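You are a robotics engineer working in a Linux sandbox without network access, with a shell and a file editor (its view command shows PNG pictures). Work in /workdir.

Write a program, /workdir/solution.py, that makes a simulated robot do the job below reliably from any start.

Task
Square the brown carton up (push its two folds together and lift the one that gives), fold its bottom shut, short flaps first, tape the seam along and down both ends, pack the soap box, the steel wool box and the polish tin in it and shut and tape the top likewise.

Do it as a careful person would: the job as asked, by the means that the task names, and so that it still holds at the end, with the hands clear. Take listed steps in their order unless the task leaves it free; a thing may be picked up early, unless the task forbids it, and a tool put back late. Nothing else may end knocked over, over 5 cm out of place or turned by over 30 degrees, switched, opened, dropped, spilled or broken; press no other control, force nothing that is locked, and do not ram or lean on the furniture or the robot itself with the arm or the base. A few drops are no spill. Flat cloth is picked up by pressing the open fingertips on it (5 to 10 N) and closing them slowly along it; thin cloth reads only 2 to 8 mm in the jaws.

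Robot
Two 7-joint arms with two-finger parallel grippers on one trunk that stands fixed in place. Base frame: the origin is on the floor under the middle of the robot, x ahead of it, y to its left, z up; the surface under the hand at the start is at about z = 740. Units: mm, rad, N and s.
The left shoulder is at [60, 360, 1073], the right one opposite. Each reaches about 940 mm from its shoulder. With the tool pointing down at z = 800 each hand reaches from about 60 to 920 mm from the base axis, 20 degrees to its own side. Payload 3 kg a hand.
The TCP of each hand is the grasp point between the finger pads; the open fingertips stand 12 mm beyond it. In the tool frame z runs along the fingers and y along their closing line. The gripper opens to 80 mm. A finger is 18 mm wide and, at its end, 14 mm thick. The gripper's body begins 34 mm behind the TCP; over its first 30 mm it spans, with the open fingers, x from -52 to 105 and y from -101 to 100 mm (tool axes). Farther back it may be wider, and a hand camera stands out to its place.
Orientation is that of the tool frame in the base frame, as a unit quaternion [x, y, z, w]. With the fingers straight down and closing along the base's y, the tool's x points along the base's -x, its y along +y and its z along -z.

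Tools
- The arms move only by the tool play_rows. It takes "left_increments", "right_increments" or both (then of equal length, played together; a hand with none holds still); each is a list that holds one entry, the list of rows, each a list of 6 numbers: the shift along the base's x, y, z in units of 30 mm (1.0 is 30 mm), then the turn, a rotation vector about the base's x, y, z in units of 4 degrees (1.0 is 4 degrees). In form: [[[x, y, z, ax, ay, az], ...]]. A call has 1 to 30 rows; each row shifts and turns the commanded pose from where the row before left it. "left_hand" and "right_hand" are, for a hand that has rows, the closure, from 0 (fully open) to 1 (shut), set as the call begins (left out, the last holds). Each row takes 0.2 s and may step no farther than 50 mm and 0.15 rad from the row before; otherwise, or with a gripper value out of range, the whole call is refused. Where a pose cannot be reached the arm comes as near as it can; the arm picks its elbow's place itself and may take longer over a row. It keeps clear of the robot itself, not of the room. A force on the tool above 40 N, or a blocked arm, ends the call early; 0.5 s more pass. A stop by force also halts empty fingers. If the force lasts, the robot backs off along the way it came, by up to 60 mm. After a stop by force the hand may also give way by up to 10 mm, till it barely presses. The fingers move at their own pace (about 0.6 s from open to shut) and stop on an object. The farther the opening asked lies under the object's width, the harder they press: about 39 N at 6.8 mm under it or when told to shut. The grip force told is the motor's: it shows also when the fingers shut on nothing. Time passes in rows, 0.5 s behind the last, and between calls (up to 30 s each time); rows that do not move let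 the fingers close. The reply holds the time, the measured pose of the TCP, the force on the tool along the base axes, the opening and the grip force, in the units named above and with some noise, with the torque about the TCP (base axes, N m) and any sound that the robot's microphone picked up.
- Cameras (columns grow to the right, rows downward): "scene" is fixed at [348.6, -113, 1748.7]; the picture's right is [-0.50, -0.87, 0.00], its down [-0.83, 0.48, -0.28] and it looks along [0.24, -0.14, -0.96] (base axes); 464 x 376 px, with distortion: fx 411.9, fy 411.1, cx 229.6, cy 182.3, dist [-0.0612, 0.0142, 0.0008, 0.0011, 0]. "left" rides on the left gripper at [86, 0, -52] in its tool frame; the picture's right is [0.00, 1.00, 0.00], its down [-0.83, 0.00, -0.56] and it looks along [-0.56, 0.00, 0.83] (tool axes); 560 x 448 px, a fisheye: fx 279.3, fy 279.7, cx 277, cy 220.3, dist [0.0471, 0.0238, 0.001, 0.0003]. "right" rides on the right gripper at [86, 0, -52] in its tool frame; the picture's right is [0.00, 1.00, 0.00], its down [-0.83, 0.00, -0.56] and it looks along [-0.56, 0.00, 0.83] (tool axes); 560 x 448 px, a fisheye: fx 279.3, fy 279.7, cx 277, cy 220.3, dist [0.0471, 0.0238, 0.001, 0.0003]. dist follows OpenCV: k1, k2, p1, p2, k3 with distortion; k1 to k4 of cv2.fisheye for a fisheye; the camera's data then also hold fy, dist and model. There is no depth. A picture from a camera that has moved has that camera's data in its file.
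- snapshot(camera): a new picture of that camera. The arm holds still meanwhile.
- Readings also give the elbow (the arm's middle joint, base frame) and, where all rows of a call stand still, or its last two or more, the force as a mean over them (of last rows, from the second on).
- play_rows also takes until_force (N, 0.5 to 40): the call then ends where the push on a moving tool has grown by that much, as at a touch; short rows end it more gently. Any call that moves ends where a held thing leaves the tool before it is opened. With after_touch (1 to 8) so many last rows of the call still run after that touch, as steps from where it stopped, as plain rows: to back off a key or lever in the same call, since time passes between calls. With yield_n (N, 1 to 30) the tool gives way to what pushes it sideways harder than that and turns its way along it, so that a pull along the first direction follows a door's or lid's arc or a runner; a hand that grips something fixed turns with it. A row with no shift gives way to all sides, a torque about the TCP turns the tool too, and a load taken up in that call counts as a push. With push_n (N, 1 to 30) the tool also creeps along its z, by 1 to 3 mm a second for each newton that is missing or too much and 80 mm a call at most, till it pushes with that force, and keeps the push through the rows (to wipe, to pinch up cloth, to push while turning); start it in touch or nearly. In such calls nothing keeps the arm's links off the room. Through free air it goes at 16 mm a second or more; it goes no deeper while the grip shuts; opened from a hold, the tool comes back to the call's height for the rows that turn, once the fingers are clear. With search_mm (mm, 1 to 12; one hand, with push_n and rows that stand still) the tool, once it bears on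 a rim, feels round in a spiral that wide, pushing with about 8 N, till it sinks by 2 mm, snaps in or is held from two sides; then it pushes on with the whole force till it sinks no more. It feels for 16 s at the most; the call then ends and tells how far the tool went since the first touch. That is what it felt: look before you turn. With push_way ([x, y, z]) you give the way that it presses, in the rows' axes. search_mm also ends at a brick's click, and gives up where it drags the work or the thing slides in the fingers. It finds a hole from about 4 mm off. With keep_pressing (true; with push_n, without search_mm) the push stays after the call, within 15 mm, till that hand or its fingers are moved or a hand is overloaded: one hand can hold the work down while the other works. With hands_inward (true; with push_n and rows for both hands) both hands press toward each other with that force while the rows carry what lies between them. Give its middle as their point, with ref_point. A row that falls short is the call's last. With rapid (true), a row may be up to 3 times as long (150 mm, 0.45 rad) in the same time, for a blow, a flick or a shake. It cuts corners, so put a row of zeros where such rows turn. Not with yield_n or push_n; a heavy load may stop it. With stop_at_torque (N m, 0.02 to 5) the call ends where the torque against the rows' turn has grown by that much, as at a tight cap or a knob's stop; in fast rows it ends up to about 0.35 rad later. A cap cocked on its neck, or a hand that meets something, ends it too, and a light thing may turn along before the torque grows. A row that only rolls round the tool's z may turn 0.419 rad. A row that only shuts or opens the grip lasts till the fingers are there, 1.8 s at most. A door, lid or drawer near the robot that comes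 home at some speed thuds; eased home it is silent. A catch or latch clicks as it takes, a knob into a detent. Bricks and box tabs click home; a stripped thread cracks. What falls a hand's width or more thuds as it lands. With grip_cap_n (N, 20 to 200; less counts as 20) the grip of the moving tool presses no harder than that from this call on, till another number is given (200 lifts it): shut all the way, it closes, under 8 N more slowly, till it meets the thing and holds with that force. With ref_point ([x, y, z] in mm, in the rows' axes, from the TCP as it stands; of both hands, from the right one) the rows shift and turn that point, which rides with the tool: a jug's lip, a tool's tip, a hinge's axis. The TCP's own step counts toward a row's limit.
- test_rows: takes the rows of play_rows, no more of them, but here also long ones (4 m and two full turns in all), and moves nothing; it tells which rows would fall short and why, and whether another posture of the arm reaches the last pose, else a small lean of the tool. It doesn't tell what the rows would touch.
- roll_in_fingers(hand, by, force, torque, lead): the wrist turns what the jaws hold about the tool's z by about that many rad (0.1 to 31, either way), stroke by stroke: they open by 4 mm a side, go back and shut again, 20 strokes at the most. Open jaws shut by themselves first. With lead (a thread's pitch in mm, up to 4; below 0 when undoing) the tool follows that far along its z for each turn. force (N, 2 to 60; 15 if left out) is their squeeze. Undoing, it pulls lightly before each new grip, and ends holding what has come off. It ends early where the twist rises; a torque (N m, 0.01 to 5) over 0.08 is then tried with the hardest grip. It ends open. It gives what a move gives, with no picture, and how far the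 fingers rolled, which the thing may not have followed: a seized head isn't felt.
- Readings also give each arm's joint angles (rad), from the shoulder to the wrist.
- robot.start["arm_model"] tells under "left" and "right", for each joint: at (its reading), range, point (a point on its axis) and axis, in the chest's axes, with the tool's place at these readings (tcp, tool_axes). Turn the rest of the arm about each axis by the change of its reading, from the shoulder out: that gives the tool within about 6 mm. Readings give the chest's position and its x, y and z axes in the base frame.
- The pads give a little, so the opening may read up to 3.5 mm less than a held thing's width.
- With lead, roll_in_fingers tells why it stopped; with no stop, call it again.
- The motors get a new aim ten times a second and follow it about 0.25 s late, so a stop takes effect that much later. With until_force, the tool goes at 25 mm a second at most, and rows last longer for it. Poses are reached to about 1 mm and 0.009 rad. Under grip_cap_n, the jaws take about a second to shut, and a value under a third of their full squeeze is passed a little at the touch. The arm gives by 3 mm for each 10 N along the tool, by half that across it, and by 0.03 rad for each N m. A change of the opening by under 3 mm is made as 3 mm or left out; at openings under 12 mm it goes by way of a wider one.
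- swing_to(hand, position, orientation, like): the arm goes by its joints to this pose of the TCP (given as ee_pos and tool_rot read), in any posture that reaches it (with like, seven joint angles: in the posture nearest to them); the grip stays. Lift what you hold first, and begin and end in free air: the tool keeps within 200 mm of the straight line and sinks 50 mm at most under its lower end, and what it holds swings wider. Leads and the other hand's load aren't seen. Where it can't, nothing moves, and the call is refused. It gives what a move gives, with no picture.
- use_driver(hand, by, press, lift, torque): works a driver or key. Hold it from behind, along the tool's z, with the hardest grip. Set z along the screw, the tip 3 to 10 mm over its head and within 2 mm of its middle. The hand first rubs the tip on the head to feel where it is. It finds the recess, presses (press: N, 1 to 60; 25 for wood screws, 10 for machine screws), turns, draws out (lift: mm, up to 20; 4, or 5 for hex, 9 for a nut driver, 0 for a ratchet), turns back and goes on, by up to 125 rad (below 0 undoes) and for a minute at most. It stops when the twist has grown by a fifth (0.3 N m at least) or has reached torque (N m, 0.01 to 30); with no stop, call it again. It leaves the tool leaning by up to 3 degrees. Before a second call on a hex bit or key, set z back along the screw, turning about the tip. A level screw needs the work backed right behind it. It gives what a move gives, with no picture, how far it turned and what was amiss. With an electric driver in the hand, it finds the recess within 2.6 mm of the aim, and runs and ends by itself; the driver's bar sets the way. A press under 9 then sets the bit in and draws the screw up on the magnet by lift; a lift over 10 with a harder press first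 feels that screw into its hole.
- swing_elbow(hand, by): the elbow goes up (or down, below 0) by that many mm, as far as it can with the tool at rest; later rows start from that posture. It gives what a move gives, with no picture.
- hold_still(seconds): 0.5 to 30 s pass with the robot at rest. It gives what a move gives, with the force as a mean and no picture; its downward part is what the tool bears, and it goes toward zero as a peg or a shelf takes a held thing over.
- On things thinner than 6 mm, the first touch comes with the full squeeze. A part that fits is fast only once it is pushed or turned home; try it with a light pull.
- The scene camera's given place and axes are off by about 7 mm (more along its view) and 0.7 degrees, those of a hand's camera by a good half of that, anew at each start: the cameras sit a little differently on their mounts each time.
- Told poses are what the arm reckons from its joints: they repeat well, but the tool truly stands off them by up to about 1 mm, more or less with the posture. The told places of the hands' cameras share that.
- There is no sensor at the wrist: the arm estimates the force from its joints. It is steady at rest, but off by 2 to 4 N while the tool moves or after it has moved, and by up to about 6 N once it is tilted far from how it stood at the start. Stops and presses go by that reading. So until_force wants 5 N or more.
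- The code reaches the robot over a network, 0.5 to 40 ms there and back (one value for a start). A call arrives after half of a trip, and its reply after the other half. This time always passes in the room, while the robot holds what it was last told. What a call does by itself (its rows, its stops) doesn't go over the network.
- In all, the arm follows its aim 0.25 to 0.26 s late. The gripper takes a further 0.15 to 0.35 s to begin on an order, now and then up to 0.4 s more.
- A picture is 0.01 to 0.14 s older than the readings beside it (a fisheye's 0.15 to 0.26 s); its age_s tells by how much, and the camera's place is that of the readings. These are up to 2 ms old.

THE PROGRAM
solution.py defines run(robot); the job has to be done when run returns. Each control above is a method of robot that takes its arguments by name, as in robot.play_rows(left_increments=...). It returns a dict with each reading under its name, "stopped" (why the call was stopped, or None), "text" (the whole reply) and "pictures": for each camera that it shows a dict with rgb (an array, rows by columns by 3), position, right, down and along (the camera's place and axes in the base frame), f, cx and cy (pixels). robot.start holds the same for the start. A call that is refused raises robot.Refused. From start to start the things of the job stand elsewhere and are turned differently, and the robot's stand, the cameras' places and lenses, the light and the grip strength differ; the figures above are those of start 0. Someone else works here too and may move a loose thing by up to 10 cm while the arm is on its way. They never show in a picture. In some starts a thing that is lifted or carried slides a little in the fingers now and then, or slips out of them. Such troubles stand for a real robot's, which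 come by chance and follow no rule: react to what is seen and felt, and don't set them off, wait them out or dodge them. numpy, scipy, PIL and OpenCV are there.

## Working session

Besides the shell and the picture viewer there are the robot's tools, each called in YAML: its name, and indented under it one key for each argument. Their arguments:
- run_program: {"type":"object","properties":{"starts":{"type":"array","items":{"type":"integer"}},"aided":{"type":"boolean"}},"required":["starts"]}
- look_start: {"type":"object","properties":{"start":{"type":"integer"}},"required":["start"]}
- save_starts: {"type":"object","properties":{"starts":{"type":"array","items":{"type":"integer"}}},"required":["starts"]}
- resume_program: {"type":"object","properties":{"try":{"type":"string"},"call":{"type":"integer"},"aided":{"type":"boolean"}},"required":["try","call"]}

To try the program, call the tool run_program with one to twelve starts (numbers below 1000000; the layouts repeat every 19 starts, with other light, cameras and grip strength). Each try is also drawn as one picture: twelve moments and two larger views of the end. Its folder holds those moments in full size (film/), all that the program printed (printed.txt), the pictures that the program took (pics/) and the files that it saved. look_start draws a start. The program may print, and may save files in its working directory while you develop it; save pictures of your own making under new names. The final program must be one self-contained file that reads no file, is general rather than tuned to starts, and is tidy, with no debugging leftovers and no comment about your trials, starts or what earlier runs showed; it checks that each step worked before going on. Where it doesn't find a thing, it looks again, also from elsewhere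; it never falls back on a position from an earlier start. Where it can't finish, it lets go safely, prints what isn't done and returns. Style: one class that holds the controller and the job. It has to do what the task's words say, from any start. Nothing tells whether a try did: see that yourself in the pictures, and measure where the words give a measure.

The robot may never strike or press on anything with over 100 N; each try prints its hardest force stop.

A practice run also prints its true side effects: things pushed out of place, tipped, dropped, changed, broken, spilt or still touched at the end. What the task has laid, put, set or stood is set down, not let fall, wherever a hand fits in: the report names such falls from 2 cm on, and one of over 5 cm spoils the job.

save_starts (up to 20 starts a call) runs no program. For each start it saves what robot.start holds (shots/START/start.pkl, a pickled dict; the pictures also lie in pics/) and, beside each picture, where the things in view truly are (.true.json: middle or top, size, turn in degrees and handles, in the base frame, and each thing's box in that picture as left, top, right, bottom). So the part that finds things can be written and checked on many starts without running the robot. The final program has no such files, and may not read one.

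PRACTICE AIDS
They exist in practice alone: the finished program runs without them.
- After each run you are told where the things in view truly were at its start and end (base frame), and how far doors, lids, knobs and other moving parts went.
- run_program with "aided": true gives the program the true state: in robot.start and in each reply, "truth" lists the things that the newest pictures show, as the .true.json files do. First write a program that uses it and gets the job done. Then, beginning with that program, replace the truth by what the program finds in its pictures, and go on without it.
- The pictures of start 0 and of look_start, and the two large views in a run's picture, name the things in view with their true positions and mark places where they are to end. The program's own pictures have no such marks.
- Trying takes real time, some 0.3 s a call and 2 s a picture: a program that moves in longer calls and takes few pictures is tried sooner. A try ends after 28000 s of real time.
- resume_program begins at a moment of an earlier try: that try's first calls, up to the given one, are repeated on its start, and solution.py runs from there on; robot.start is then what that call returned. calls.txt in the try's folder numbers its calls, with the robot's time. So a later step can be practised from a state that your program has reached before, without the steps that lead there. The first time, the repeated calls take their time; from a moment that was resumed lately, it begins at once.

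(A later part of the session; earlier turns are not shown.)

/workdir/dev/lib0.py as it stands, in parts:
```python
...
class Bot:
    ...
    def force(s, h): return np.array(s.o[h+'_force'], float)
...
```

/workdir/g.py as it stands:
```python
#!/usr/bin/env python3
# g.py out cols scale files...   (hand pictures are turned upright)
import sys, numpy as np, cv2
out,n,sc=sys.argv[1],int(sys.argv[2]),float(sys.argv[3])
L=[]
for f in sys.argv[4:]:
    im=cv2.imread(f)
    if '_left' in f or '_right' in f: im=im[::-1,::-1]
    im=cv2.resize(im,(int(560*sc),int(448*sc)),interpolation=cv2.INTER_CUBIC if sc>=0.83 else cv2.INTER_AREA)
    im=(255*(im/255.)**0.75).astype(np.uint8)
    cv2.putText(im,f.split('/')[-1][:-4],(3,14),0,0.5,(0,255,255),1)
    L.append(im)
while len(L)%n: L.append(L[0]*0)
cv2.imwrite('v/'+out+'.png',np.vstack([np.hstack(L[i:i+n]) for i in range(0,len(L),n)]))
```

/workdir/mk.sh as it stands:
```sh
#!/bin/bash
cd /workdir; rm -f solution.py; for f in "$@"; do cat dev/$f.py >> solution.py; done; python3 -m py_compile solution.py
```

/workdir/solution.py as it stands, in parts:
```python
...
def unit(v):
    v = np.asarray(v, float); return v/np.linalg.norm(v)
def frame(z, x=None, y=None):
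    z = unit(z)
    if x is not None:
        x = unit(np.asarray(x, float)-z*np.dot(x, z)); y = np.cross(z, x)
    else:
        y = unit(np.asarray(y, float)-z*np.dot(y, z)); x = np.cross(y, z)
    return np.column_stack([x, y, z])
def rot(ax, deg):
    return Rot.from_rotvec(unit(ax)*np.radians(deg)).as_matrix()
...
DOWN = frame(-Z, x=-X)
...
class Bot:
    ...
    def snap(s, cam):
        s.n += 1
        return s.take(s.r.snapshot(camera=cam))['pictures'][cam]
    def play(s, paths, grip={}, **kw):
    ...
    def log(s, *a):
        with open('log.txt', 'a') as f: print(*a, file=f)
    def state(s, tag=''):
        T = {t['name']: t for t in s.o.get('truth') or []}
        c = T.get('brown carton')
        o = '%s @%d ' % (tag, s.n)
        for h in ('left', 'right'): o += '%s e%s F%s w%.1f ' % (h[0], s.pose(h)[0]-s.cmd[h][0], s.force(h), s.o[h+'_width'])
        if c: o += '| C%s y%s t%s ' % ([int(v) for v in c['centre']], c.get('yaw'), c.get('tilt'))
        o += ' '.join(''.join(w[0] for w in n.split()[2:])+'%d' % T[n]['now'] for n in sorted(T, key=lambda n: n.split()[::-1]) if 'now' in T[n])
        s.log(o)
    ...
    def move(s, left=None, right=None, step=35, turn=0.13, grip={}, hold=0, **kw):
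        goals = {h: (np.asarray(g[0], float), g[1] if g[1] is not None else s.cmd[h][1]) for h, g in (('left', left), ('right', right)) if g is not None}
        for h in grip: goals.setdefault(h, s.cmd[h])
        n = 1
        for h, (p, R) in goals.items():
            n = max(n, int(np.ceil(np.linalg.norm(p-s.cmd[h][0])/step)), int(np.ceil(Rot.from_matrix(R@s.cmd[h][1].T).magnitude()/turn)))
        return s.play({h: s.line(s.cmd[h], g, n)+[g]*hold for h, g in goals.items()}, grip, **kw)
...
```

resume_program:
  try: "008_start9"
  call: 50
  aided: true

```text
start 9: the program ran to its end; ended at 185 s after 26 calls; force stops 0; side effects: none; picture: runs/011_start9/film.png
truly, at the start (base frame, mm): brown carton middle [593.0, -142.0, 742.0], turned -113.0 degrees; soap box middle [680.0, 79.0, 757.0], turned -169.0 degrees; brown carton inside top [552.0, -124.0, 818.0], turned -113.0 degrees; steel wool box middle [537.0, 79.0, 760.0], turned 134.0 degrees; polish tin middle [403.0, -63.0, 756.0], turned -105.0 degrees; brown carton back bottom flap middle [452.0, -245.0, 751.0], turned to 0.0 degrees (shut 90.0, open 0.0); brown carton back wall middle [534.0, -280.0, 751.0], turned to 178.0 degrees (shut 90.0, open 0.0); orange cloth middle [763.0, 230.0, 766.0], its own corners [[837.0, 193.0, 743.0], [753.0, 278.0, 743.0], [665.0, 285.0, 743.0], [762.0, 106.0, 743.0]], 28% lying open; brown carton back top flap middle [616.0, -315.0, 751.0], turned to 0.0 degrees (shut 90.0, open 0.0); brown carton front bottom flap middle [512.0, -107.0, 742.0], turned to 0.0 degrees (shut 90.0, open 0.0); brown carton left bottom flap middle [529.0, -76.0, 748.0], turned to 0.0 degrees (shut 90.0, open 0.0); red tape gun middle [574.0, -536.0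, 769.0], turned 10.0 degrees; brown carton left wall middle [607.0, -110.0, 748.0], turned to 2.0 degrees (shut 90.0, open 0.0); brown carton front top flap middle [675.0, -177.0, 742.0], turned to 0.0 degrees (shut 90.0, open 0.0); brown carton left top flap middle [685.0, -143.0, 748.0], turned to 0.0 degrees (shut 90.0, open 0.0)
truly, at the end (base frame, mm): brown carton middle [481.0, -188.0, 866.0], turned -90.0 degrees; soap box middle [686.0, 87.0, 757.0], turned -168.0 degrees; brown carton inside top [558.0, -188.0, 911.0], turned -90.0 degrees; steel wool box middle [536.0, 79.0, 760.0], turned 134.0 degrees; polish tin middle [403.0, -63.0, 756.0], turned -105.0 degrees; brown carton left bottom flap middle [557.0, -116.0, 916.0], turned to 85.5 degrees (shut 90.0, open 0.0); brown carton right bottom flap middle [559.0, -263.0, 915.0], turned to 87.3 degrees (shut 90.0, open 0.0); brown carton left wall middle [557.0, -77.0, 866.0], turned to 88.7 degrees (shut 90.0, open 0.0); brown carton right wall middle [558.0, -301.0, 866.0], turned to 88.7 degrees (shut 90.0, open 0.0); brown carton front bottom flap middle [481.0, -188.0, 955.0], turned to 0.1 degrees (shut 90.0, open 0.0); brown carton back bottom flap middle [635.0, -190.0, 955.0], turned to 0.0 degrees (shut 90.0, open 0.0); brown carton right top flap middle [558.0, -301.0, 782.0], turned to -0.0 degrees (shut 90.0, open 0.0); brown carton left top flap middle [557.0, -77.0, 782.0], turned to -0.0 degrees (shut 90.0, open 0.0); brown carton back wall middle [635.0, -190.0, 866.0], turned to 91.3 degrees (shut 90.0, open 0.0); red tape gun middle [574.0, -536.0, 769.0], turned 10.0 degrees; brown carton front top flap middle [481.0, -188.0, 778.0], turned to 0.8 degrees (shut 90.0, open 0.0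)
truly, parts that move: brown carton back bottom flap turns from 90 (shut) to 0 (open) degrees: 0 at the start, 0 to 0 on the way, 0 at the end; brown carton back wall turns from 90 (shut) to 0 (open) degrees: 178 at the start, 90.5 to 178 on the way, 91.3 at the end; brown carton back top flap turns from 90 (shut) to 0 (open) degrees: 0 at the start, 0 to 1.1 on the way, 0.8 at the end; brown carton front bottom flap turns from 90 (shut) to 0 (open) degrees: 0 at the start, 0 to 0.1 on the way, 0.1 at the end; brown carton left bottom flap turns from 90 (shut) to 0 (open) degrees: 0 at the start, 0 to 141.4 on the way, 85.5 at the end; brown carton left wall turns from 90 (shut) to 0 (open) degrees: 2 at the start, 2 to 89.6 on the way, 88.7 at the end; brown carton front top flap turns from 90 (shut) to 0 (open) degrees: 0 at the start, 0 to 1 on the way, 0.8 at the end; brown carton left top flap turns from 90 (shut) to 0 (open) degrees: 0 at the start, 0 to 0 on the way, -0 at the end
```

```bash
cd /workdir; ./lg | sed 's/e\[[^]]*\] //g; s/ltf.*//'
```

```text
above @1 l F[-3.3 -3.6 -0.8] w80.0 r F[-0.9 -3.5 -0.6] w80.0 | C[481, -190, 866] y-90.0 t90 bbf0 fbf0 lbf0 rbf0 btf1 ftf0 
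beside @2 l F[-2. -1.9 -2. ] w80.0 r F[1.3 -1.7 -0.3] w80.0 | C[481, -190, 866] y-90.0 t90 bbf0 fbf0 lbf0 rbf0 btf1 ftf0 
arc45 @3 l F[-4.2 4.6 0.1] w79.4 r F[0.2 -8.4 2.9] w79.4 | C[482, -189, 866] y-90.0 t90 bbf0 fbf0 lbf43 rbf43 btf1 ftf0 
arc90 @4 l F[-2.1 -2.8 4.2] w80.0 r F[-1.3 -0.6 5.6] w80.0 | C[481, -190, 866] y-90.0 t90 bbf0 fbf0 lbf86 rbf87 btf0 ftf0 
arc130 @5 l F[-1.6 -6.3 2.7] w80.0 r F[-1.1 1.1 4.4] w80.0 | C[481, -190, 866] y-90.0 t90 bbf0 fbf0 lbf125 rbf127 btf0 ftf1 
arc138 @6 l F[-1.9 -6. 2.4] w80.0 r F[-0.5 1.3 3.6] w80.0 | C[481, -190, 866] y-90.0 t90 bbf0 fbf0 lbf134 rbf136 btf0 ftf0 
arc143 @7 l F[-1.5 -6.6 1.7] w80.0 r F[-1.8 1.8 1.5] w80.0 | C[481, -190, 866] y-90.0 t90 bbf0 fbf0 lbf139 rbf140 btf0 ftf0 
arc60 @9 l F[-3.8 -2.2 -0.4] w80.0 r F[0.7 -1.9 -0.9] w80.0 | C[481, -189, 866] y-90.0 t90 bbf0 fbf0 lbf75 rbf76 btf0 ftf0 
arc143 @10 l F[-2.5 -5. 4. ] w80.0 r F[1.5 1.4 3.1] w80.0 | C[481, -188, 866] y-90.0 t90 bbf0 fbf0 lbf141 rbf142 btf0 ftf0 
held10 @12 l F[-2.4 -4.7 3.8] w80.0 r F[1.2 1.2 3.1] w80.0 | C[481, -188, 866] y-90.0 t90 bbf0 fbf0 lbf141 rbf142 btf0 ftf0 
arc60 @13 l F[-3.3 -2. -1.5] w80.0 r F[1.5 -3. 1. ] w80.0 | C[481, -188, 866] y-90.0 t90 bbf0 fbf0 lbf85 rbf86 btf0 ftf0 
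arc143 @14 l F[-2.2 -5.3 1.1] w80.0 r F[-1.4 0.4 4.4] w80.0 | C[481, -189, 866] y-90.0 t90 bbf0 fbf0 lbf140 rbf143 btf1 ftf0 
held10 @16 l F[-2.1 -5.1 1. ] w80.0 r F[-1.5 0.5 4.2] w80.0 | C[481, -189, 866] y-90.0 t90 bbf0 fbf0 lbf140 rbf143 btf1 ftf0 
arc60 @17 l F[-2.1 -2. -1.5] w80.0 r F[-0.3 -3.4 0.1] w80.0 | C[481, -188, 866] y-90.0 t90 bbf0 fbf0 lbf85 rbf86 btf1 ftf0 
arc143 @18 l F[-1.8 -5.7 0.3] w80.0 r F[-2.2 1.6 4.1] w80.0 | C[480, -188, 866] y-89.0 t90 bbf0 fbf0 lbf140 rbf143 btf0 ftf0 
held20 @22 l F[-2. -5.5 0.4] w80.0 r F[-2.1 1.8 4.3] w80.0 | C[480, -188, 866] y-89.0 t90 bbf0 fbf0 lbf140 rbf143 btf0 ftf0 
arc60 @23 l F[-3.5 -1.4 -2.1] w80.0 r F[1.4 -2.3 0.4] w80.0 | C[481, -188, 866] y-90.0 t90 bbf0 fbf0 lbf85 rbf87 btf0 ftf0 
above @24 l F[-2.2 -2.7 -1.4] w80.0 r F[1.3 -2.3 -0.4] w80.0 | C[481, -188, 866] y-90.0 t90 bbf0 fbf0 lbf85 rbf87 btf0 ftf0 
above @26 l F[-2.3 -2.5 -1.4] w80.0 r F[1.1 -2.4 -0.8] w80.0 | C[481, -188, 866] y-90.0 t90 bbf0 fbf0 lbf85 rbf87 btf0 ftf0 
76 184.6 s play_rows
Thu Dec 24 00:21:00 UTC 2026
```

```bash
cd /workdir
cat > dev/e1.py <<'E'
def run(robot):
    b = Bot(robot)
    P=np.array([558,-189,0.])
    R0=frame(-Z,x=-Y); p0=np.array([481,-189,975.])
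    b.move(left=(b.cmd['left'][0]+[0,40,60],None),right=(b.cmd['right'][0]+[0,-60,40],None),grip={'left':40})
    b.move(left=(p0+50*Z,R0),hold=1); b.move(left=(p0,R0),step=15,hold=1)
    b.move(grip={'left':0},hold=4)
    b.move(left=(p0+20*Z,R0),step=8,hold=1)
    Q=np.array([500,-189,0.])
    b.play({'left':[(P+(Q-P)*t**3+rot(Z,-90*t)@(p0-P)+Z*(20+25*np.sin(np.pi*t)**.5),rot(Z,-90*t)@R0) for t in np.linspace(0,1,19)[1:]]})
    b.move(left=(b.cmd['left'][0]-20*Z,None),step=5,hold=1); b.move(grip={'left':40},hold=4); b.state('set')
    b.move(left=(b.cmd['left'][0]+50*Z,None),step=15)
    c=b.truth['brown carton']; P=np.array(c['centre'])-77*Y; P[2]=0
    def pose(n, half, zh, ang, r, beta, off=0, s=0):
        be=np.radians(beta); t=np.radians(ang)
        R=frame(n*np.cos(be)-Z*np.sin(be), x=-Z)
        e=n*np.sin(t)+Z*np.cos(t); m=-n*np.cos(t)+Z*np.sin(t)
        c=P-n*half+zh*Z+e*r+m*(1.75+off)+s*X
        k=np.clip(-R[:,0]@m*8,-1,1)
        return c-R@[9*k,0,12]+m*9*(1-abs(k))*abs(R[:,0]@m), R
    def both(ang,r,off=0,s=0): return {h:pose(n,77,917,ang,r,35,off,s) for h,n in (('left',-Y),('right',Y))}
    def arc(t0,t1,off=-1):
        Q=[both(t,45,off) for t in np.linspace(t0,t1,int(abs(t1-t0)/7)+2)[1:]]
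        o=b.play({h:[p[h] for p in Q]+[Q[-1][h]]*2 for h in Q[0]}); b.state('arc%d'%t1); assert not o['stopped']
    b.move(**both(0,120,50),grip={'left':40,'right':40},hold=1)
    b.move(**both(0,45,20)); b.move(**both(0,45,3),hold=2); b.state('beside')
    arc(0,25); arc(25,35); arc(35,50); arc(50,75); arc(75,90); arc(89,90,-4); arc(90,30); arc(30,90,-2)
    b.move(left=both(90,45,-2,-40)['left'],right=both(90,35,-2,30)['right'],step=8,hold=2); b.state('slide')
    d=unit([1,-1,0]); RH=frame(d*np.cos(np.radians(40))-Z*np.sin(np.radians(40)),x=-Z)
    H=lambda dz:(P-70*X+(918.75+dz)*Z-RH@[9,0,12],RH)
    b.move(left=H(-2),right=b.cmd['right'],step=6,hold=2); b.state('hold')
    b.move(left=H(-5),right=b.cmd['right'],step=6,hold=2); b.state('press')
    b.move(left=b.cmd['left'],right=both(90,-60,50,30)['right'],step=15,hold=2); b.state('right off')
    b.snap('right'); b.snap('scene')
    g=b.truth['red tape gun']; G=np.array(g['centre']); M=rot(Z,g['yaw']); RG=M@DOWN; pg=G+M@[-45,-17,0]
    b.move(left=b.cmd['left'],right=(pg+[0,60,220],RG),grip={'right':50})
    b.move(left=b.cmd['left'],right=(pg+[0,0,60],RG),hold=1)
    b.move(left=b.cmd['left'],right=(pg,RG),step=12,hold=2); b.state('at gun')
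    b.move(left=b.cmd['left'],grip={'right':0},hold=6); b.state('grip'); b.log(b.o['right_gripper_force'],b.o['right_moment'])
    b.snap('right')
    b.move(left=b.cmd['left'],right=(pg+100*Z,RG),step=12,hold=3); b.state('lift'); b.log(b.o['right_moment'],b.truth['red tape gun'])
    b.snap('right')
E
./mk.sh lib0 e1
```

```text
(no output)
```

resume_program:
  try: "011_start9"
  call: 76
  aided: true

```text
start 9: the program ran to its end; ended at 244 s after 33 calls; force stops 0; side effects: stock box back bottom is still touched; stock box front bottom is still touched; tape gun is still touched; picture: runs/012_start9/film.png
truly, at the start (base frame, mm): brown carton middle [593.0, -142.0, 742.0], turned -113.0 degrees; soap box middle [680.0, 79.0, 757.0], turned -169.0 degrees; brown carton inside top [552.0, -124.0, 818.0], turned -113.0 degrees; steel wool box middle [537.0, 79.0, 760.0], turned 134.0 degrees; polish tin middle [403.0, -63.0, 756.0], turned -105.0 degrees; brown carton back bottom flap middle [452.0, -245.0, 751.0], turned to 0.0 degrees (shut 90.0, open 0.0); brown carton back wall middle [534.0, -280.0, 751.0], turned to 178.0 degrees (shut 90.0, open 0.0); orange cloth middle [763.0, 230.0, 766.0], its own corners [[837.0, 193.0, 743.0], [753.0, 278.0, 743.0], [665.0, 285.0, 743.0], [762.0, 106.0, 743.0]], 28% lying open; brown carton back top flap middle [616.0, -315.0, 751.0], turned to 0.0 degrees (shut 90.0, open 0.0); brown carton front bottom flap middle [512.0, -107.0, 742.0], turned to 0.0 degrees (shut 90.0, open 0.0); brown carton left bottom flap middle [529.0, -76.0, 748.0], turned to 0.0 degrees (shut 90.0, open 0.0); red tape gun middle [574.0, -536.0, 769.0], turned 10.0 degrees; brown carton left wall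 middle [607.0, -110.0, 748.0], turned to 2.0 degrees (shut 90.0, open 0.0); brown carton front top flap middle [675.0, -177.0, 742.0], turned to 0.0 degrees (shut 90.0, open 0.0); brown carton left top flap middle [685.0, -143.0, 748.0], turned to 0.0 degrees (shut 90.0, open 0.0)
truly, at the end (base frame, mm): brown carton middle [502.0, -119.0, 866.0], turned -179.0 degrees; soap box middle [686.0, 87.0, 757.0], turned -168.0 degrees; brown carton inside top [503.0, -195.0, 911.0], turned -179.0 degrees; steel wool box middle [536.0, 79.0, 760.0], turned 134.0 degrees; polish tin middle [403.0, -63.0, 756.0], turned -105.0 degrees; brown carton right bottom flap middle [433.0, -195.0, 913.0], turned to 90.0 degrees (shut 90.0, open 0.0); red tape gun middle [574.0, -536.0, 868.0], turned 10.0 degrees; brown carton front bottom flap middle [503.0, -157.0, 917.0], turned to 90.3 degrees (shut 90.0, open 0.0); brown carton back bottom flap middle [510.0, -234.0, 917.0], turned to 90.3 degrees (shut 90.0, open 0.0); brown carton back wall middle [511.0, -272.0, 866.0], turned to 87.6 degrees (shut 90.0, open 0.0); brown carton left bottom flap middle [580.0, -196.0, 913.0], turned to 90.0 degrees (shut 90.0, open 0.0); brown carton right top flap middle [395.0, -197.0, 781.0], turned to -0.0 degrees (shut 90.0, open 0.0); brown carton front top flap middle [502.0, -118.0, 778.0], turned to -0.5 degrees (shut 90.0, open 0.0); brown carton back top flap middle [511.0, -271.0, 778.0], turned to 1.6 degrees (shut 90.0, open 0.0); brown carton left wall middle [618.0, -194.0, 866.0], turned to 92.4 degrees (shut 90.0, open 0.0); brown carton left top flap middle [618.0, -194.0, 782.0], turned to -0.0 degrees (shut 90.0, open 0.0)
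truly, parts that move: brown carton back bottom flap turns from 90 (shut) to 0 (open) degrees: 0 at the start, 0 to 90.3 on the way, 90.3 at the end; brown carton back wall turns from 90 (shut) to 0 (open) degrees: 178 at the start, 87.6 to 178 on the way, 87.6 at the end; brown carton back top flap turns from 90 (shut) to 0 (open) degrees: 0 at the start, 0 to 2.9 on the way, 1.6 at the end; brown carton front bottom flap turns from 90 (shut) to 0 (open) degrees: 0 at the start, -2 to 90.3 on the way, 90.3 at the end; brown carton left bottom flap turns from 90 (shut) to 0 (open) degrees: 0 at the start, 0 to 141.4 on the way, 90 at the end; brown carton left wall turns from 90 (shut) to 0 (open) degrees: 2 at the start, 2 to 92.4 on the way, 92.4 at the end; brown carton front top flap turns from 90 (shut) to 0 (open) degrees: 0 at the start, -0.6 to 2.1 on the way, -0.5 at the end; brown carton left top flap turns from 90 (shut) to 0 (open) degrees: 0 at the start, 0 to 0 on the way, -0 at the end
```

```bash
cd /workdir; ./lg | sed 's/ltf.*//'; R=$(ls -d runs/* | tail -1); ./g.py a 4 0.8 $(ls $R/pics/*.png | tail -n 4)
```

```text
set @8 l e[0.2 -0.3 0.3] F[0.7 -0.4 1.7] w40.2 r e[-0.1 -0.5 -0.5] F[0. -1.5 0.5] w80.0 | C[501, -112, 866] y-180.0 t90 bbf0 fbf0 lbf85 rbf87 btf0 ftf0 
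beside @12 l e[0. 0.2 0.8] F[-3.2 -1.5 -3.2] w40.2 r e[-0.2 -0.5 -0.9] F[1.3 -3.2 -1. ] w40.0 | C[501, -112, 866] y-180.0 t90 bbf0 fbf0 lbf85 rbf87 btf0 ftf0 
arc25 @13 l e[0.8 3.8 1.5] F[-5.1 6.1 1.5] w40.2 r e[1.3 -4.5 0.5] F[3.3 -12.5 0.8] w40.2 | C[502, -113, 866] y180.0 t90 bbf21 fbf20 lbf86 rbf87 btf1 ftf0 
arc35 @14 l e[0.9 5.2 -0.2] F[-5.6 8.5 -1.5] w40.5 r e[0.8 -5.1 -0.5] F[2.3 -12. -0.2] w39.8 | C[501, -112, 872] y180.0 t90 bbf35 fbf34 lbf87 rbf87 btf1 ftf0 
arc50 @15 l e[1.7 4.1 0.7] F[-3.8 4.8 -0.1] w40.2 r e[0.6 -3.1 0.4] F[0.2 -9.1 3. ] w40.0 | C[502, -124, 869] y-180.0 t91 bbf59 fbf33 lbf87 rbf88 btf2 ftf0 
arc75 @16 l e[2. 1.6 4.9] F[-3.5 1.2 8.3] w40.2 r e[0.7 -1.3 1.8] F[3.3 -6.5 3.6] w40.0 | C[502, -127, 866] y-180.0 t90 bbf78 fbf60 lbf88 rbf89 btf2 ftf0 
arc90 @17 l e[1.7 -0.2 5.3] F[-2. -2.4 7.4] w40.0 r e[0.1 -0.4 0.9] F[3.2 -2.8 5.4] w40.0 | C[502, -126, 866] y-180.0 t90 bbf90 fbf82 lbf90 rbf90 btf2 ftf1 
arc90 @18 l e[1.4 0. 5.1] F[-2.6 -0.9 6.3] w39.8 r e[0.4 0.1 3.5] F[-1.6 -3.1 13.7] w40.0 | C[502, -125, 866] y-180.0 t90 bbf90 fbf88 lbf90 rbf90 btf1 ftf2 
arc30 @19 l e[0.4 0.3 0.5] F[-3.4 -3. -1.1] w40.2 r e[-0.3 -0.9 -1.2] F[-1.1 -1.1 0.2] w40.0 | C[502, -128, 866] y-180.0 t90 bbf50 fbf44 lbf87 rbf88 btf1 ftf1 
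arc90 @20 l e[0.2 0.2 3.1] F[-3.9 -0.8 5.5] w40.2 r e[0.1 -0. 2. ] F[-1.4 -4.4 6.6] w40.0 | C[501, -113, 866] y-180.0 t90 bbf90 fbf88 lbf90 rbf90 btf0 ftf2 
slide @21 l e[0.9 0.1 2.8] F[-0.8 -2.1 4.9] w39.8 r e[-0.9 0.5 1.8] F[-3. -0.4 9.2] w40.0 | C[502, -118, 866] y-179.0 t90 bbf90 fbf88 lbf90 rbf90 btf1 ftf0 
hold @22 l e[-0.4 -0.4 2.1] F[-4.2 -0.6 6.1] w40.2 r e[-0.4 -0. 1.8] F[-1.9 -1.1 10.5] w39.8 | C[502, -118, 866] y-179.0 t90 bbf90 fbf90 lbf90 rbf90 btf1 ftf0 
press @23 l e[-0.4 -0.6 4.8] F[-2.1 0.3 10. ] w40.2 r e[-0.4 -0.2 2.1] F[-2.4 -1.9 10.6] w39.8 | C[502, -119, 866] y-179.0 t90 bbf90 fbf90 lbf90 rbf90 btf1 ftf0 
right off @24 l e[-0.4 -0.7 4.8] F[-3.1 0.2 10.7] w40.2 r e[-0.3 -0.6 -0.5] F[-0.8 -2.8 -0.9] w40.0 | C[502, -119, 866] y-179.0 t90 bbf90 fbf90 lbf90 rbf90 btf1 ftf0 
at gun @29 l e[-0.4 -0.6 4.8] F[-2.8 0.6 11.1] w40.2 r e[-0.2 -0.6 -0.3] F[-1.2 -0.8 0.5] w49.9 | C[502, -119, 866] y-179.0 t90 bbf90 fbf90 lbf90 rbf90 btf1 ftf0 rtf0 bw87 lw92 rw92
grip @30 l e[-0.4 -0.6 4.8] F[-2.7 0.2 10.5] w40.2 r e[-0.5 -0.5 -0.1] F[-2.8 -0.9 0.5] w21.9 | C[502, -119, 866] y-179.0 t90 bbf90 fbf90 lbf90 rbf90 btf1 ftf0 rtf0 bw87 lw92 rw92
29.4 [-0.1, -0.46, -0.01]
lift @32 l e[-0.4 -0.7 4.8] F[-3.1 0.6 11. ] w40.2 r e[-0.8 -0.8 -0.9] F[-1.1 -3. -3.2] w21.9 | C[502, -119, 866] y-179.0 t90 bbf90 fbf90 lbf90 rbf90 btf1 ftf0 
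[0.07, 0.14, -0.22] {'name': 'red tape gun', 'centre': [574.0, -536.0, 868.0], 'size': [307.0, 125.0, 58.0], 'yaw': 10.0, 'tilt': 0, 'foot_top_z': [838.0, 898.0], 'handles': [[485.0, -570.0, 868.0]]}
109 243.5 s snapshot
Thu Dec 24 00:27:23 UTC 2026
```

View /workdir/v/a.png

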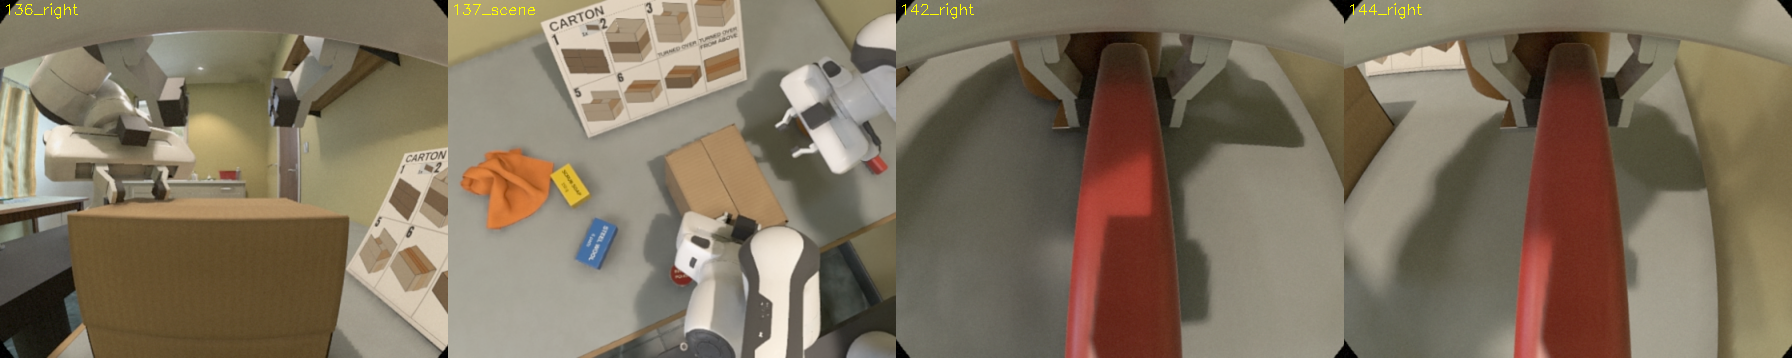

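```bash
cd /workdir; cat > dev/e1.py <<'E'
def run(robot):
    b = Bot(robot)
    b.cmd['left']=(b.cmd['left'][0]-4.8*Z,b.cmd['left'][1])
    P=np.array([506.5,-195.5,918.75]); s=rot(Z,0.8)@X; n=np.cross(Z,s)
    ROL=np.array([-186.5,-33.5,1])
    def gun(d,z,al):
        a=np.radians(al); R=frame(n,x=-s*np.cos(a)+Z*np.sin(a))
        return P+s*d+Z*z-R@ROL,R
    def st(t):
        p,M=b.pose('right'); p=p+M@ROL-P; c=b.truth['brown carton']
        b.log(t,'@',b.n,'rol',p,'F',b.force('right'),b.o['right_moment'],'LF',b.force('left'),c['centre'],c['yaw'],c['tilt'],[b.truth['brown carton %s bottom flap'%k]['now'] for k in ('front','back')],[t for k,t in b.truth.items() if 'tape' in k and 'gun' not in k])
    def go(d,z,al,step=6):
        o=b.move(left=b.cmd['left'],right=gun(d,z,al),step=step,hold=2,turn=0.06); st('go %s %s %s'%(d,z,al)); assert not o['stopped']
    b.move(left=b.cmd['left'],right=([520,-380,1150],None))
    b.move(left=b.cmd['left'],right=gun(145,50,85),hold=1); st('above')
    b.snap('scene'); b.log(b.truth['red tape gun'])
    E=113.5+12
    go(E+12,-45,85,15); go(E,-45,85); go(E-4,-45,85); go(E-8,-45,85); go(E-8,-25,85); go(E-8,-5,85)
    go(E-10,2,85,3); go(E-16,8,85,3); go(90,8,85); go(60,8,80)
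    b.snap('scene')
    go(20,8,80)
    b.snap('scene')
    R2=frame(-n*np.cos(np.radians(40))-Z*np.sin(np.radians(40)),x=-Z)
    H=lambda dz:(P+30*s+48*n+dz*Z-R2@[9,0,12],R2)
    b.move(left=(b.cmd['left'][0]+[0,20,20],None),right=b.cmd['right'],step=8,hold=1); st('left off')
    b.move(left=H(20),right=b.cmd['right'],grip={'left':70},step=15); b.snap('left')
    b.move(left=H(-5),right=b.cmd['right'],step=8,hold=2); st('left on')
    go(-40,8,60); go(-105,8,40); go(-E+10,6,40,3); go(-E+5,-3,40,3); go(-E+5,-25,40); go(-E+5,-55,40)
    b.snap('scene'); b.snap('left')
E
./mk.sh lib0 e1
```

```text
(no output)
```

resume_program:
  try: "012_start9"
  call: 109
  aided: true

```text
start 9: the program ran to its end; ended at 291 s after 28 calls; force stops 0; side effects: stock box front bottom is still touched; tape gun is still touched; picture: runs/013_start9/film.png
truly, at the start (base frame, mm): brown carton middle [593.0, -142.0, 742.0], turned -113.0 degrees; soap box middle [680.0, 79.0, 757.0], turned -169.0 degrees; brown carton inside top [552.0, -124.0, 818.0], turned -113.0 degrees; steel wool box middle [537.0, 79.0, 760.0], turned 134.0 degrees; polish tin middle [403.0, -63.0, 756.0], turned -105.0 degrees; brown carton back bottom flap middle [452.0, -245.0, 751.0], turned to 0.0 degrees (shut 90.0, open 0.0); brown carton back wall middle [534.0, -280.0, 751.0], turned to 178.0 degrees (shut 90.0, open 0.0); orange cloth middle [763.0, 230.0, 766.0], its own corners [[837.0, 193.0, 743.0], [753.0, 278.0, 743.0], [665.0, 285.0, 743.0], [762.0, 106.0, 743.0]], 28% lying open; brown carton back top flap middle [616.0, -315.0, 751.0], turned to 0.0 degrees (shut 90.0, open 0.0); brown carton front bottom flap middle [512.0, -107.0, 742.0], turned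 to 0.0 degrees (shut 90.0, open 0.0); brown carton left bottom flap middle [529.0, -76.0, 748.0], turned to 0.0 degrees (shut 90.0, open 0.0); red tape gun middle [574.0, -536.0, 769.0], turned 10.0 degrees; brown carton left wall middle [607.0, -110.0, 748.0], turned to 2.0 degrees (shut 90.0, open 0.0); brown carton front top flap middle [675.0, -177.0, 742.0], turned to 0.0 degrees (shut 90.0, open 0.0); brown carton left top flap middle [685.0, -143.0, 748.0], turned to 0.0 degrees (shut 90.0, open 0.0)
truly, at the end (base frame, mm): brown carton middle [502.0, -117.0, 866.0], turned -179.0 degrees; soap box middle [686.0, 87.0, 757.0], turned -168.0 degrees; brown carton inside top [503.0, -193.0, 911.0], turned -179.0 degrees; steel wool box middle [536.0, 79.0, 760.0], turned 134.0 degrees; polish tin middle [403.0, -63.0, 756.0], turned -105.0 degrees; brown carton front bottom flap middle [502.0, -155.0, 917.0], turned to 90.3 degrees (shut 90.0, open 0.0); brown carton left bottom flap middle [580.0, -194.0, 913.0], turned to 90.0 degrees (shut 90.0, open 0.0); red tape gun middle [351.0, -203.0, 1024.0], turned 1.0 degrees; brown carton back bottom flap middle [510.0, -232.0, 917.0], turned to 90.3 degrees (shut 90.0, open 0.0); brown carton left wall middle [618.0, -192.0, 866.0], turned to 92.3 degrees (shut 90.0, open 0.0); brown carton right bottom flap middle [432.0, -193.0, 913.0], turned to 90.0 degrees (shut 90.0, open 0.0); brown carton front top flap middle [502.0, -118.0, 778.0], turned to 1.4 degrees (shut 90.0, open 0.0); brown carton right wall middle [394.0, -195.0, 866.0], turned to 92.3 degrees (shut 90.0, open 0.0); brown carton left top flap middle [618.0, -192.0, 781.0], turned to -0.0 degrees (shut 90.0, open 0.0); brown carton right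 top flap middle [394.0, -195.0, 781.0], turned to -0.0 degrees (shut 90.0, open 0.0); carton leaflet middle [881.0, -204.0, 873.0], turned -91.0 degrees
truly, parts that move: brown carton back bottom flap turns from 90 (shut) to 0 (open) degrees: 0 at the start, 0 to 90.3 on the way, 90.3 at the end; brown carton back wall turns from 90 (shut) to 0 (open) degrees: 178 at the start, 87.6 to 178 on the way, 87.7 at the end; brown carton back top flap turns from 90 (shut) to 0 (open) degrees: 0 at the start, -0.6 to 2.9 on the way, 0 at the end; brown carton front bottom flap turns from 90 (shut) to 0 (open) degrees: 0 at the start, -2 to 90.3 on the way, 90.3 at the end; brown carton left bottom flap turns from 90 (shut) to 0 (open) degrees: 0 at the start, 0 to 90 on the way, 90 at the end; brown carton left wall turns from 90 (shut) to 0 (open) degrees: 2 at the start, 2 to 92.4 on the way, 92.3 at the end; brown carton front top flap turns from 90 (shut) to 0 (open) degrees: 0 at the start, -0.6 to 2.1 on the way, 1.4 at the end; brown carton left top flap turns from 90 (shut) to 0 (open) degrees: 0 at the start, 0 to 0 on the way, -0 at the end
```

```bash
cd /workdir; ./lg | sed 's/ltf.*//'; R=$(ls -d runs/* | tail -1); ./g.py a 3 1 $(ls $R/pics/*.png | tail -n 6)
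```

```text
above @ 2 rol [144.2 -0.1 50.2] F [3.1 -2.6 -4. ] [-0.22, -0.06, 0.47] LF [-3. 0.6 11. ] [502.0, -119.0, 866.0] -179.0 90 [90.3, 90.3] []
{'name': 'red tape gun', 'centre': [689.0, -196.0, 1113.0], 'size': [307.0, 125.0, 58.0], 'yaw': -1.0, 'tilt': 90, 'foot_top_z': [954.0, 1271.0], 'handles': [[664.0, -196.0, 1204.0]]}
go 137.5 -45 85 @ 4 rol [136.7 0. -45.2] F [2.4 -3.4 -4. ] [-0.19, 0.0, 0.38] LF [-3.3 0.2 11.2] [502.0, -119.0, 866.0] -179.0 90 [90.3, 90.3] []
go 125.5 -45 85 @ 5 rol [126.2 0.3 -45.4] F [3.2 -3.9 -5.8] [0.31, -0.24, 0.48] LF [-2.9 0.6 11.1] [502.0, -119.0, 866.0] -179.0 90 [90.3, 90.3] []
 note@6: heard: rip
go 121.5 -45 85 @ 6 rol [125.5 -0. -45.4] F [6.2 -3.2 -6.2] [0.22, -0.77, 0.58] LF [-3.2 0.5 11.1] [502.0, -119.0, 866.0] -179.0 90 [90.3, 90.3] []
go 117.5 -45 85 @ 7 rol [123.5 -0.2 -45. ] F [8.6 -3. -3.5] [-0.08, -1.01, 0.66] LF [-4.1 0.5 11.4] [502.0, -119.0, 867.0] -179.0 90 [90.3, 90.3] []
 note@8: heard: rip
go 117.5 -25 85 @ 8 rol [122.8 0.1 -25.3] F [5.8 -3.1 -5.9] [0.03, -0.83, 0.28] LF [-4.3 0.3 11.3] [502.0, -119.0, 867.0] -179.0 90 [90.3, 90.3] []
 note@9: heard: rip
go 117.5 -5 85 @ 9 rol [122.6 0. -5.5] F [7.2 -1.8 -6.7] [0.02, -0.93, 0.41] LF [-5. 0.5 11.4] [502.0, -119.0, 867.0] -179.0 90 [90.3, 90.3] []
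 note@10: heard: rip
go 115.5 2 85 @ 10 rol [121.1 -0.1 2.3] F [7.4 -2.2 -3.7] [-0.02, -0.93, 0.28] LF [-4. 0. 11.1] [502.0, -119.0, 866.0] -179.0 90 [90.3, 90.3] []
go 109.5 8 85 @ 11 rol [115.7 -0.5 8.4] F [7.9 -2.2 -3.2] [0.07, -1.05, 0.31] LF [-3.9 0.1 11.2] [502.0, -119.0, 866.0] -179.0 90 [90.3, 90.3] []
go 90 8 85 @ 12 rol [98.1 -0.6 10.1] F [7.4 -2.6 -0.3] [-0.1, -1.24, 0.35] LF [-4.1 0.2 11.1] [502.0, -119.0, 866.0] -179.0 90 [90.3, 90.3] []
go 60 8 80 @ 13 rol [62.4 -0.5 11.5] F [3.8 -3.7 3.4] [0.22, -0.66, 0.44] LF [-3.6 0.2 10.8] [502.0, -119.0, 866.0] -179.0 90 [90.3, 90.3] []
 note@15: heard: rip
go 20 8 80 @ 15 rol [22. -1.9 11.9] F [3.9 -4.4 1.2] [0.32, -0.3, 0.45] LF [-3.7 0.1 10.7] [502.0, -119.0, 866.0] -179.0 90 [90.3, 90.3] []
left off @ 17 rol [22.1 -1.7 12.1] F [4.6 -3.3 2.9] [0.2, -0.33, 0.6] LF [-2.1 -0.6 -0.4] [502.0, -117.0, 866.0] -179.0 90 [90.3, 90.3] []
 note@18: heard: rip
left on @ 20 rol [21.7 -1.6 12.2] F [3.2 -3.2 2.5] [0.16, -0.44, 0.47] LF [-4.4 -2.7 8.8] [502.0, -117.0, 866.0] -179.0 90 [90.3, 90.3] []
 note@21: heard: rip, rip, rip
go -40 8 60 @ 21 rol [-39.3 -3.6 9.7] F [3.5 -3.4 0.3] [0.07, -0.26, 0.65] LF [-4.6 -2.1 8.6] [502.0, -116.0, 866.0] -179.0 90 [90.3, 90.3] []
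 note@22: right hand out of reach, approached as far as the arm can: row 19 (row 19: joint 4 at its end (1 is at the shoulder); short by 7.0 mm and 0.017 rad)
 note@22: heard: rip, rip, rip
go -105 8 40 @ 22 rol [-86.1 -3.8 12.1] F [0.8 -3.7 5.2] [0.12, -1.05, 0.31] LF [-3.3 -2.8 9.5] [502.0, -117.0, 866.0] -179.0 90 [90.3, 90.3] []
 note@23: right hand out of reach, approached as far as the arm can: row 2 (row 2: joint 4 at its end (1 is at the shoulder); short by 4.0 mm and 0.0 rad)
go -115.5 6 40 @ 23 rol [-86.6 -4.3 11.8] F [2.5 -1.4 3.3] [0.17, -1.09, 0.39] LF [-2.8 -2.5 9.5] [502.0, -117.0, 866.0] -179.0 90 [90.3, 90.3] []
 note@24: right hand out of reach, approached as far as the arm can: row 4 (row 4: joint 4 at its end (1 is at the shoulder); short by 4.0 mm and 0.0 rad)
go -120.5 -3 40 @ 24 rol [-88.6 -4.7 6.2] F [-0.6 -1.9 8. ] [0.0, -1.17, 0.14] LF [-2.6 -2.6 9.2] [502.0, -117.0, 866.0] -179.0 90 [90.3, 90.3] []
 note@25: heard: rip
go -120.5 -25 40 @ 25 rol [-86.7 -4.3 -14.5] F [-1. -3.7 7.5] [-0.08, -1.48, 0.2] LF [-2.7 -2.4 9.4] [502.0, -117.0, 866.0] -179.0 90 [90.3, 90.3] []
 note@26: heard: rip, rip
go -120.5 -55 40 @ 26 rol [-84.2 -4.2 -42.3] F [-0.4 -3.4 7.8] [-0.06, -1.92, 0.28] LF [-2.9 -2.1 9.4] [502.0, -117.0, 866.0] -179.0 90 [90.3, 90.3] []
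137 291.5 s snapshot
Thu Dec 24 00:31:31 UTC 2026
```

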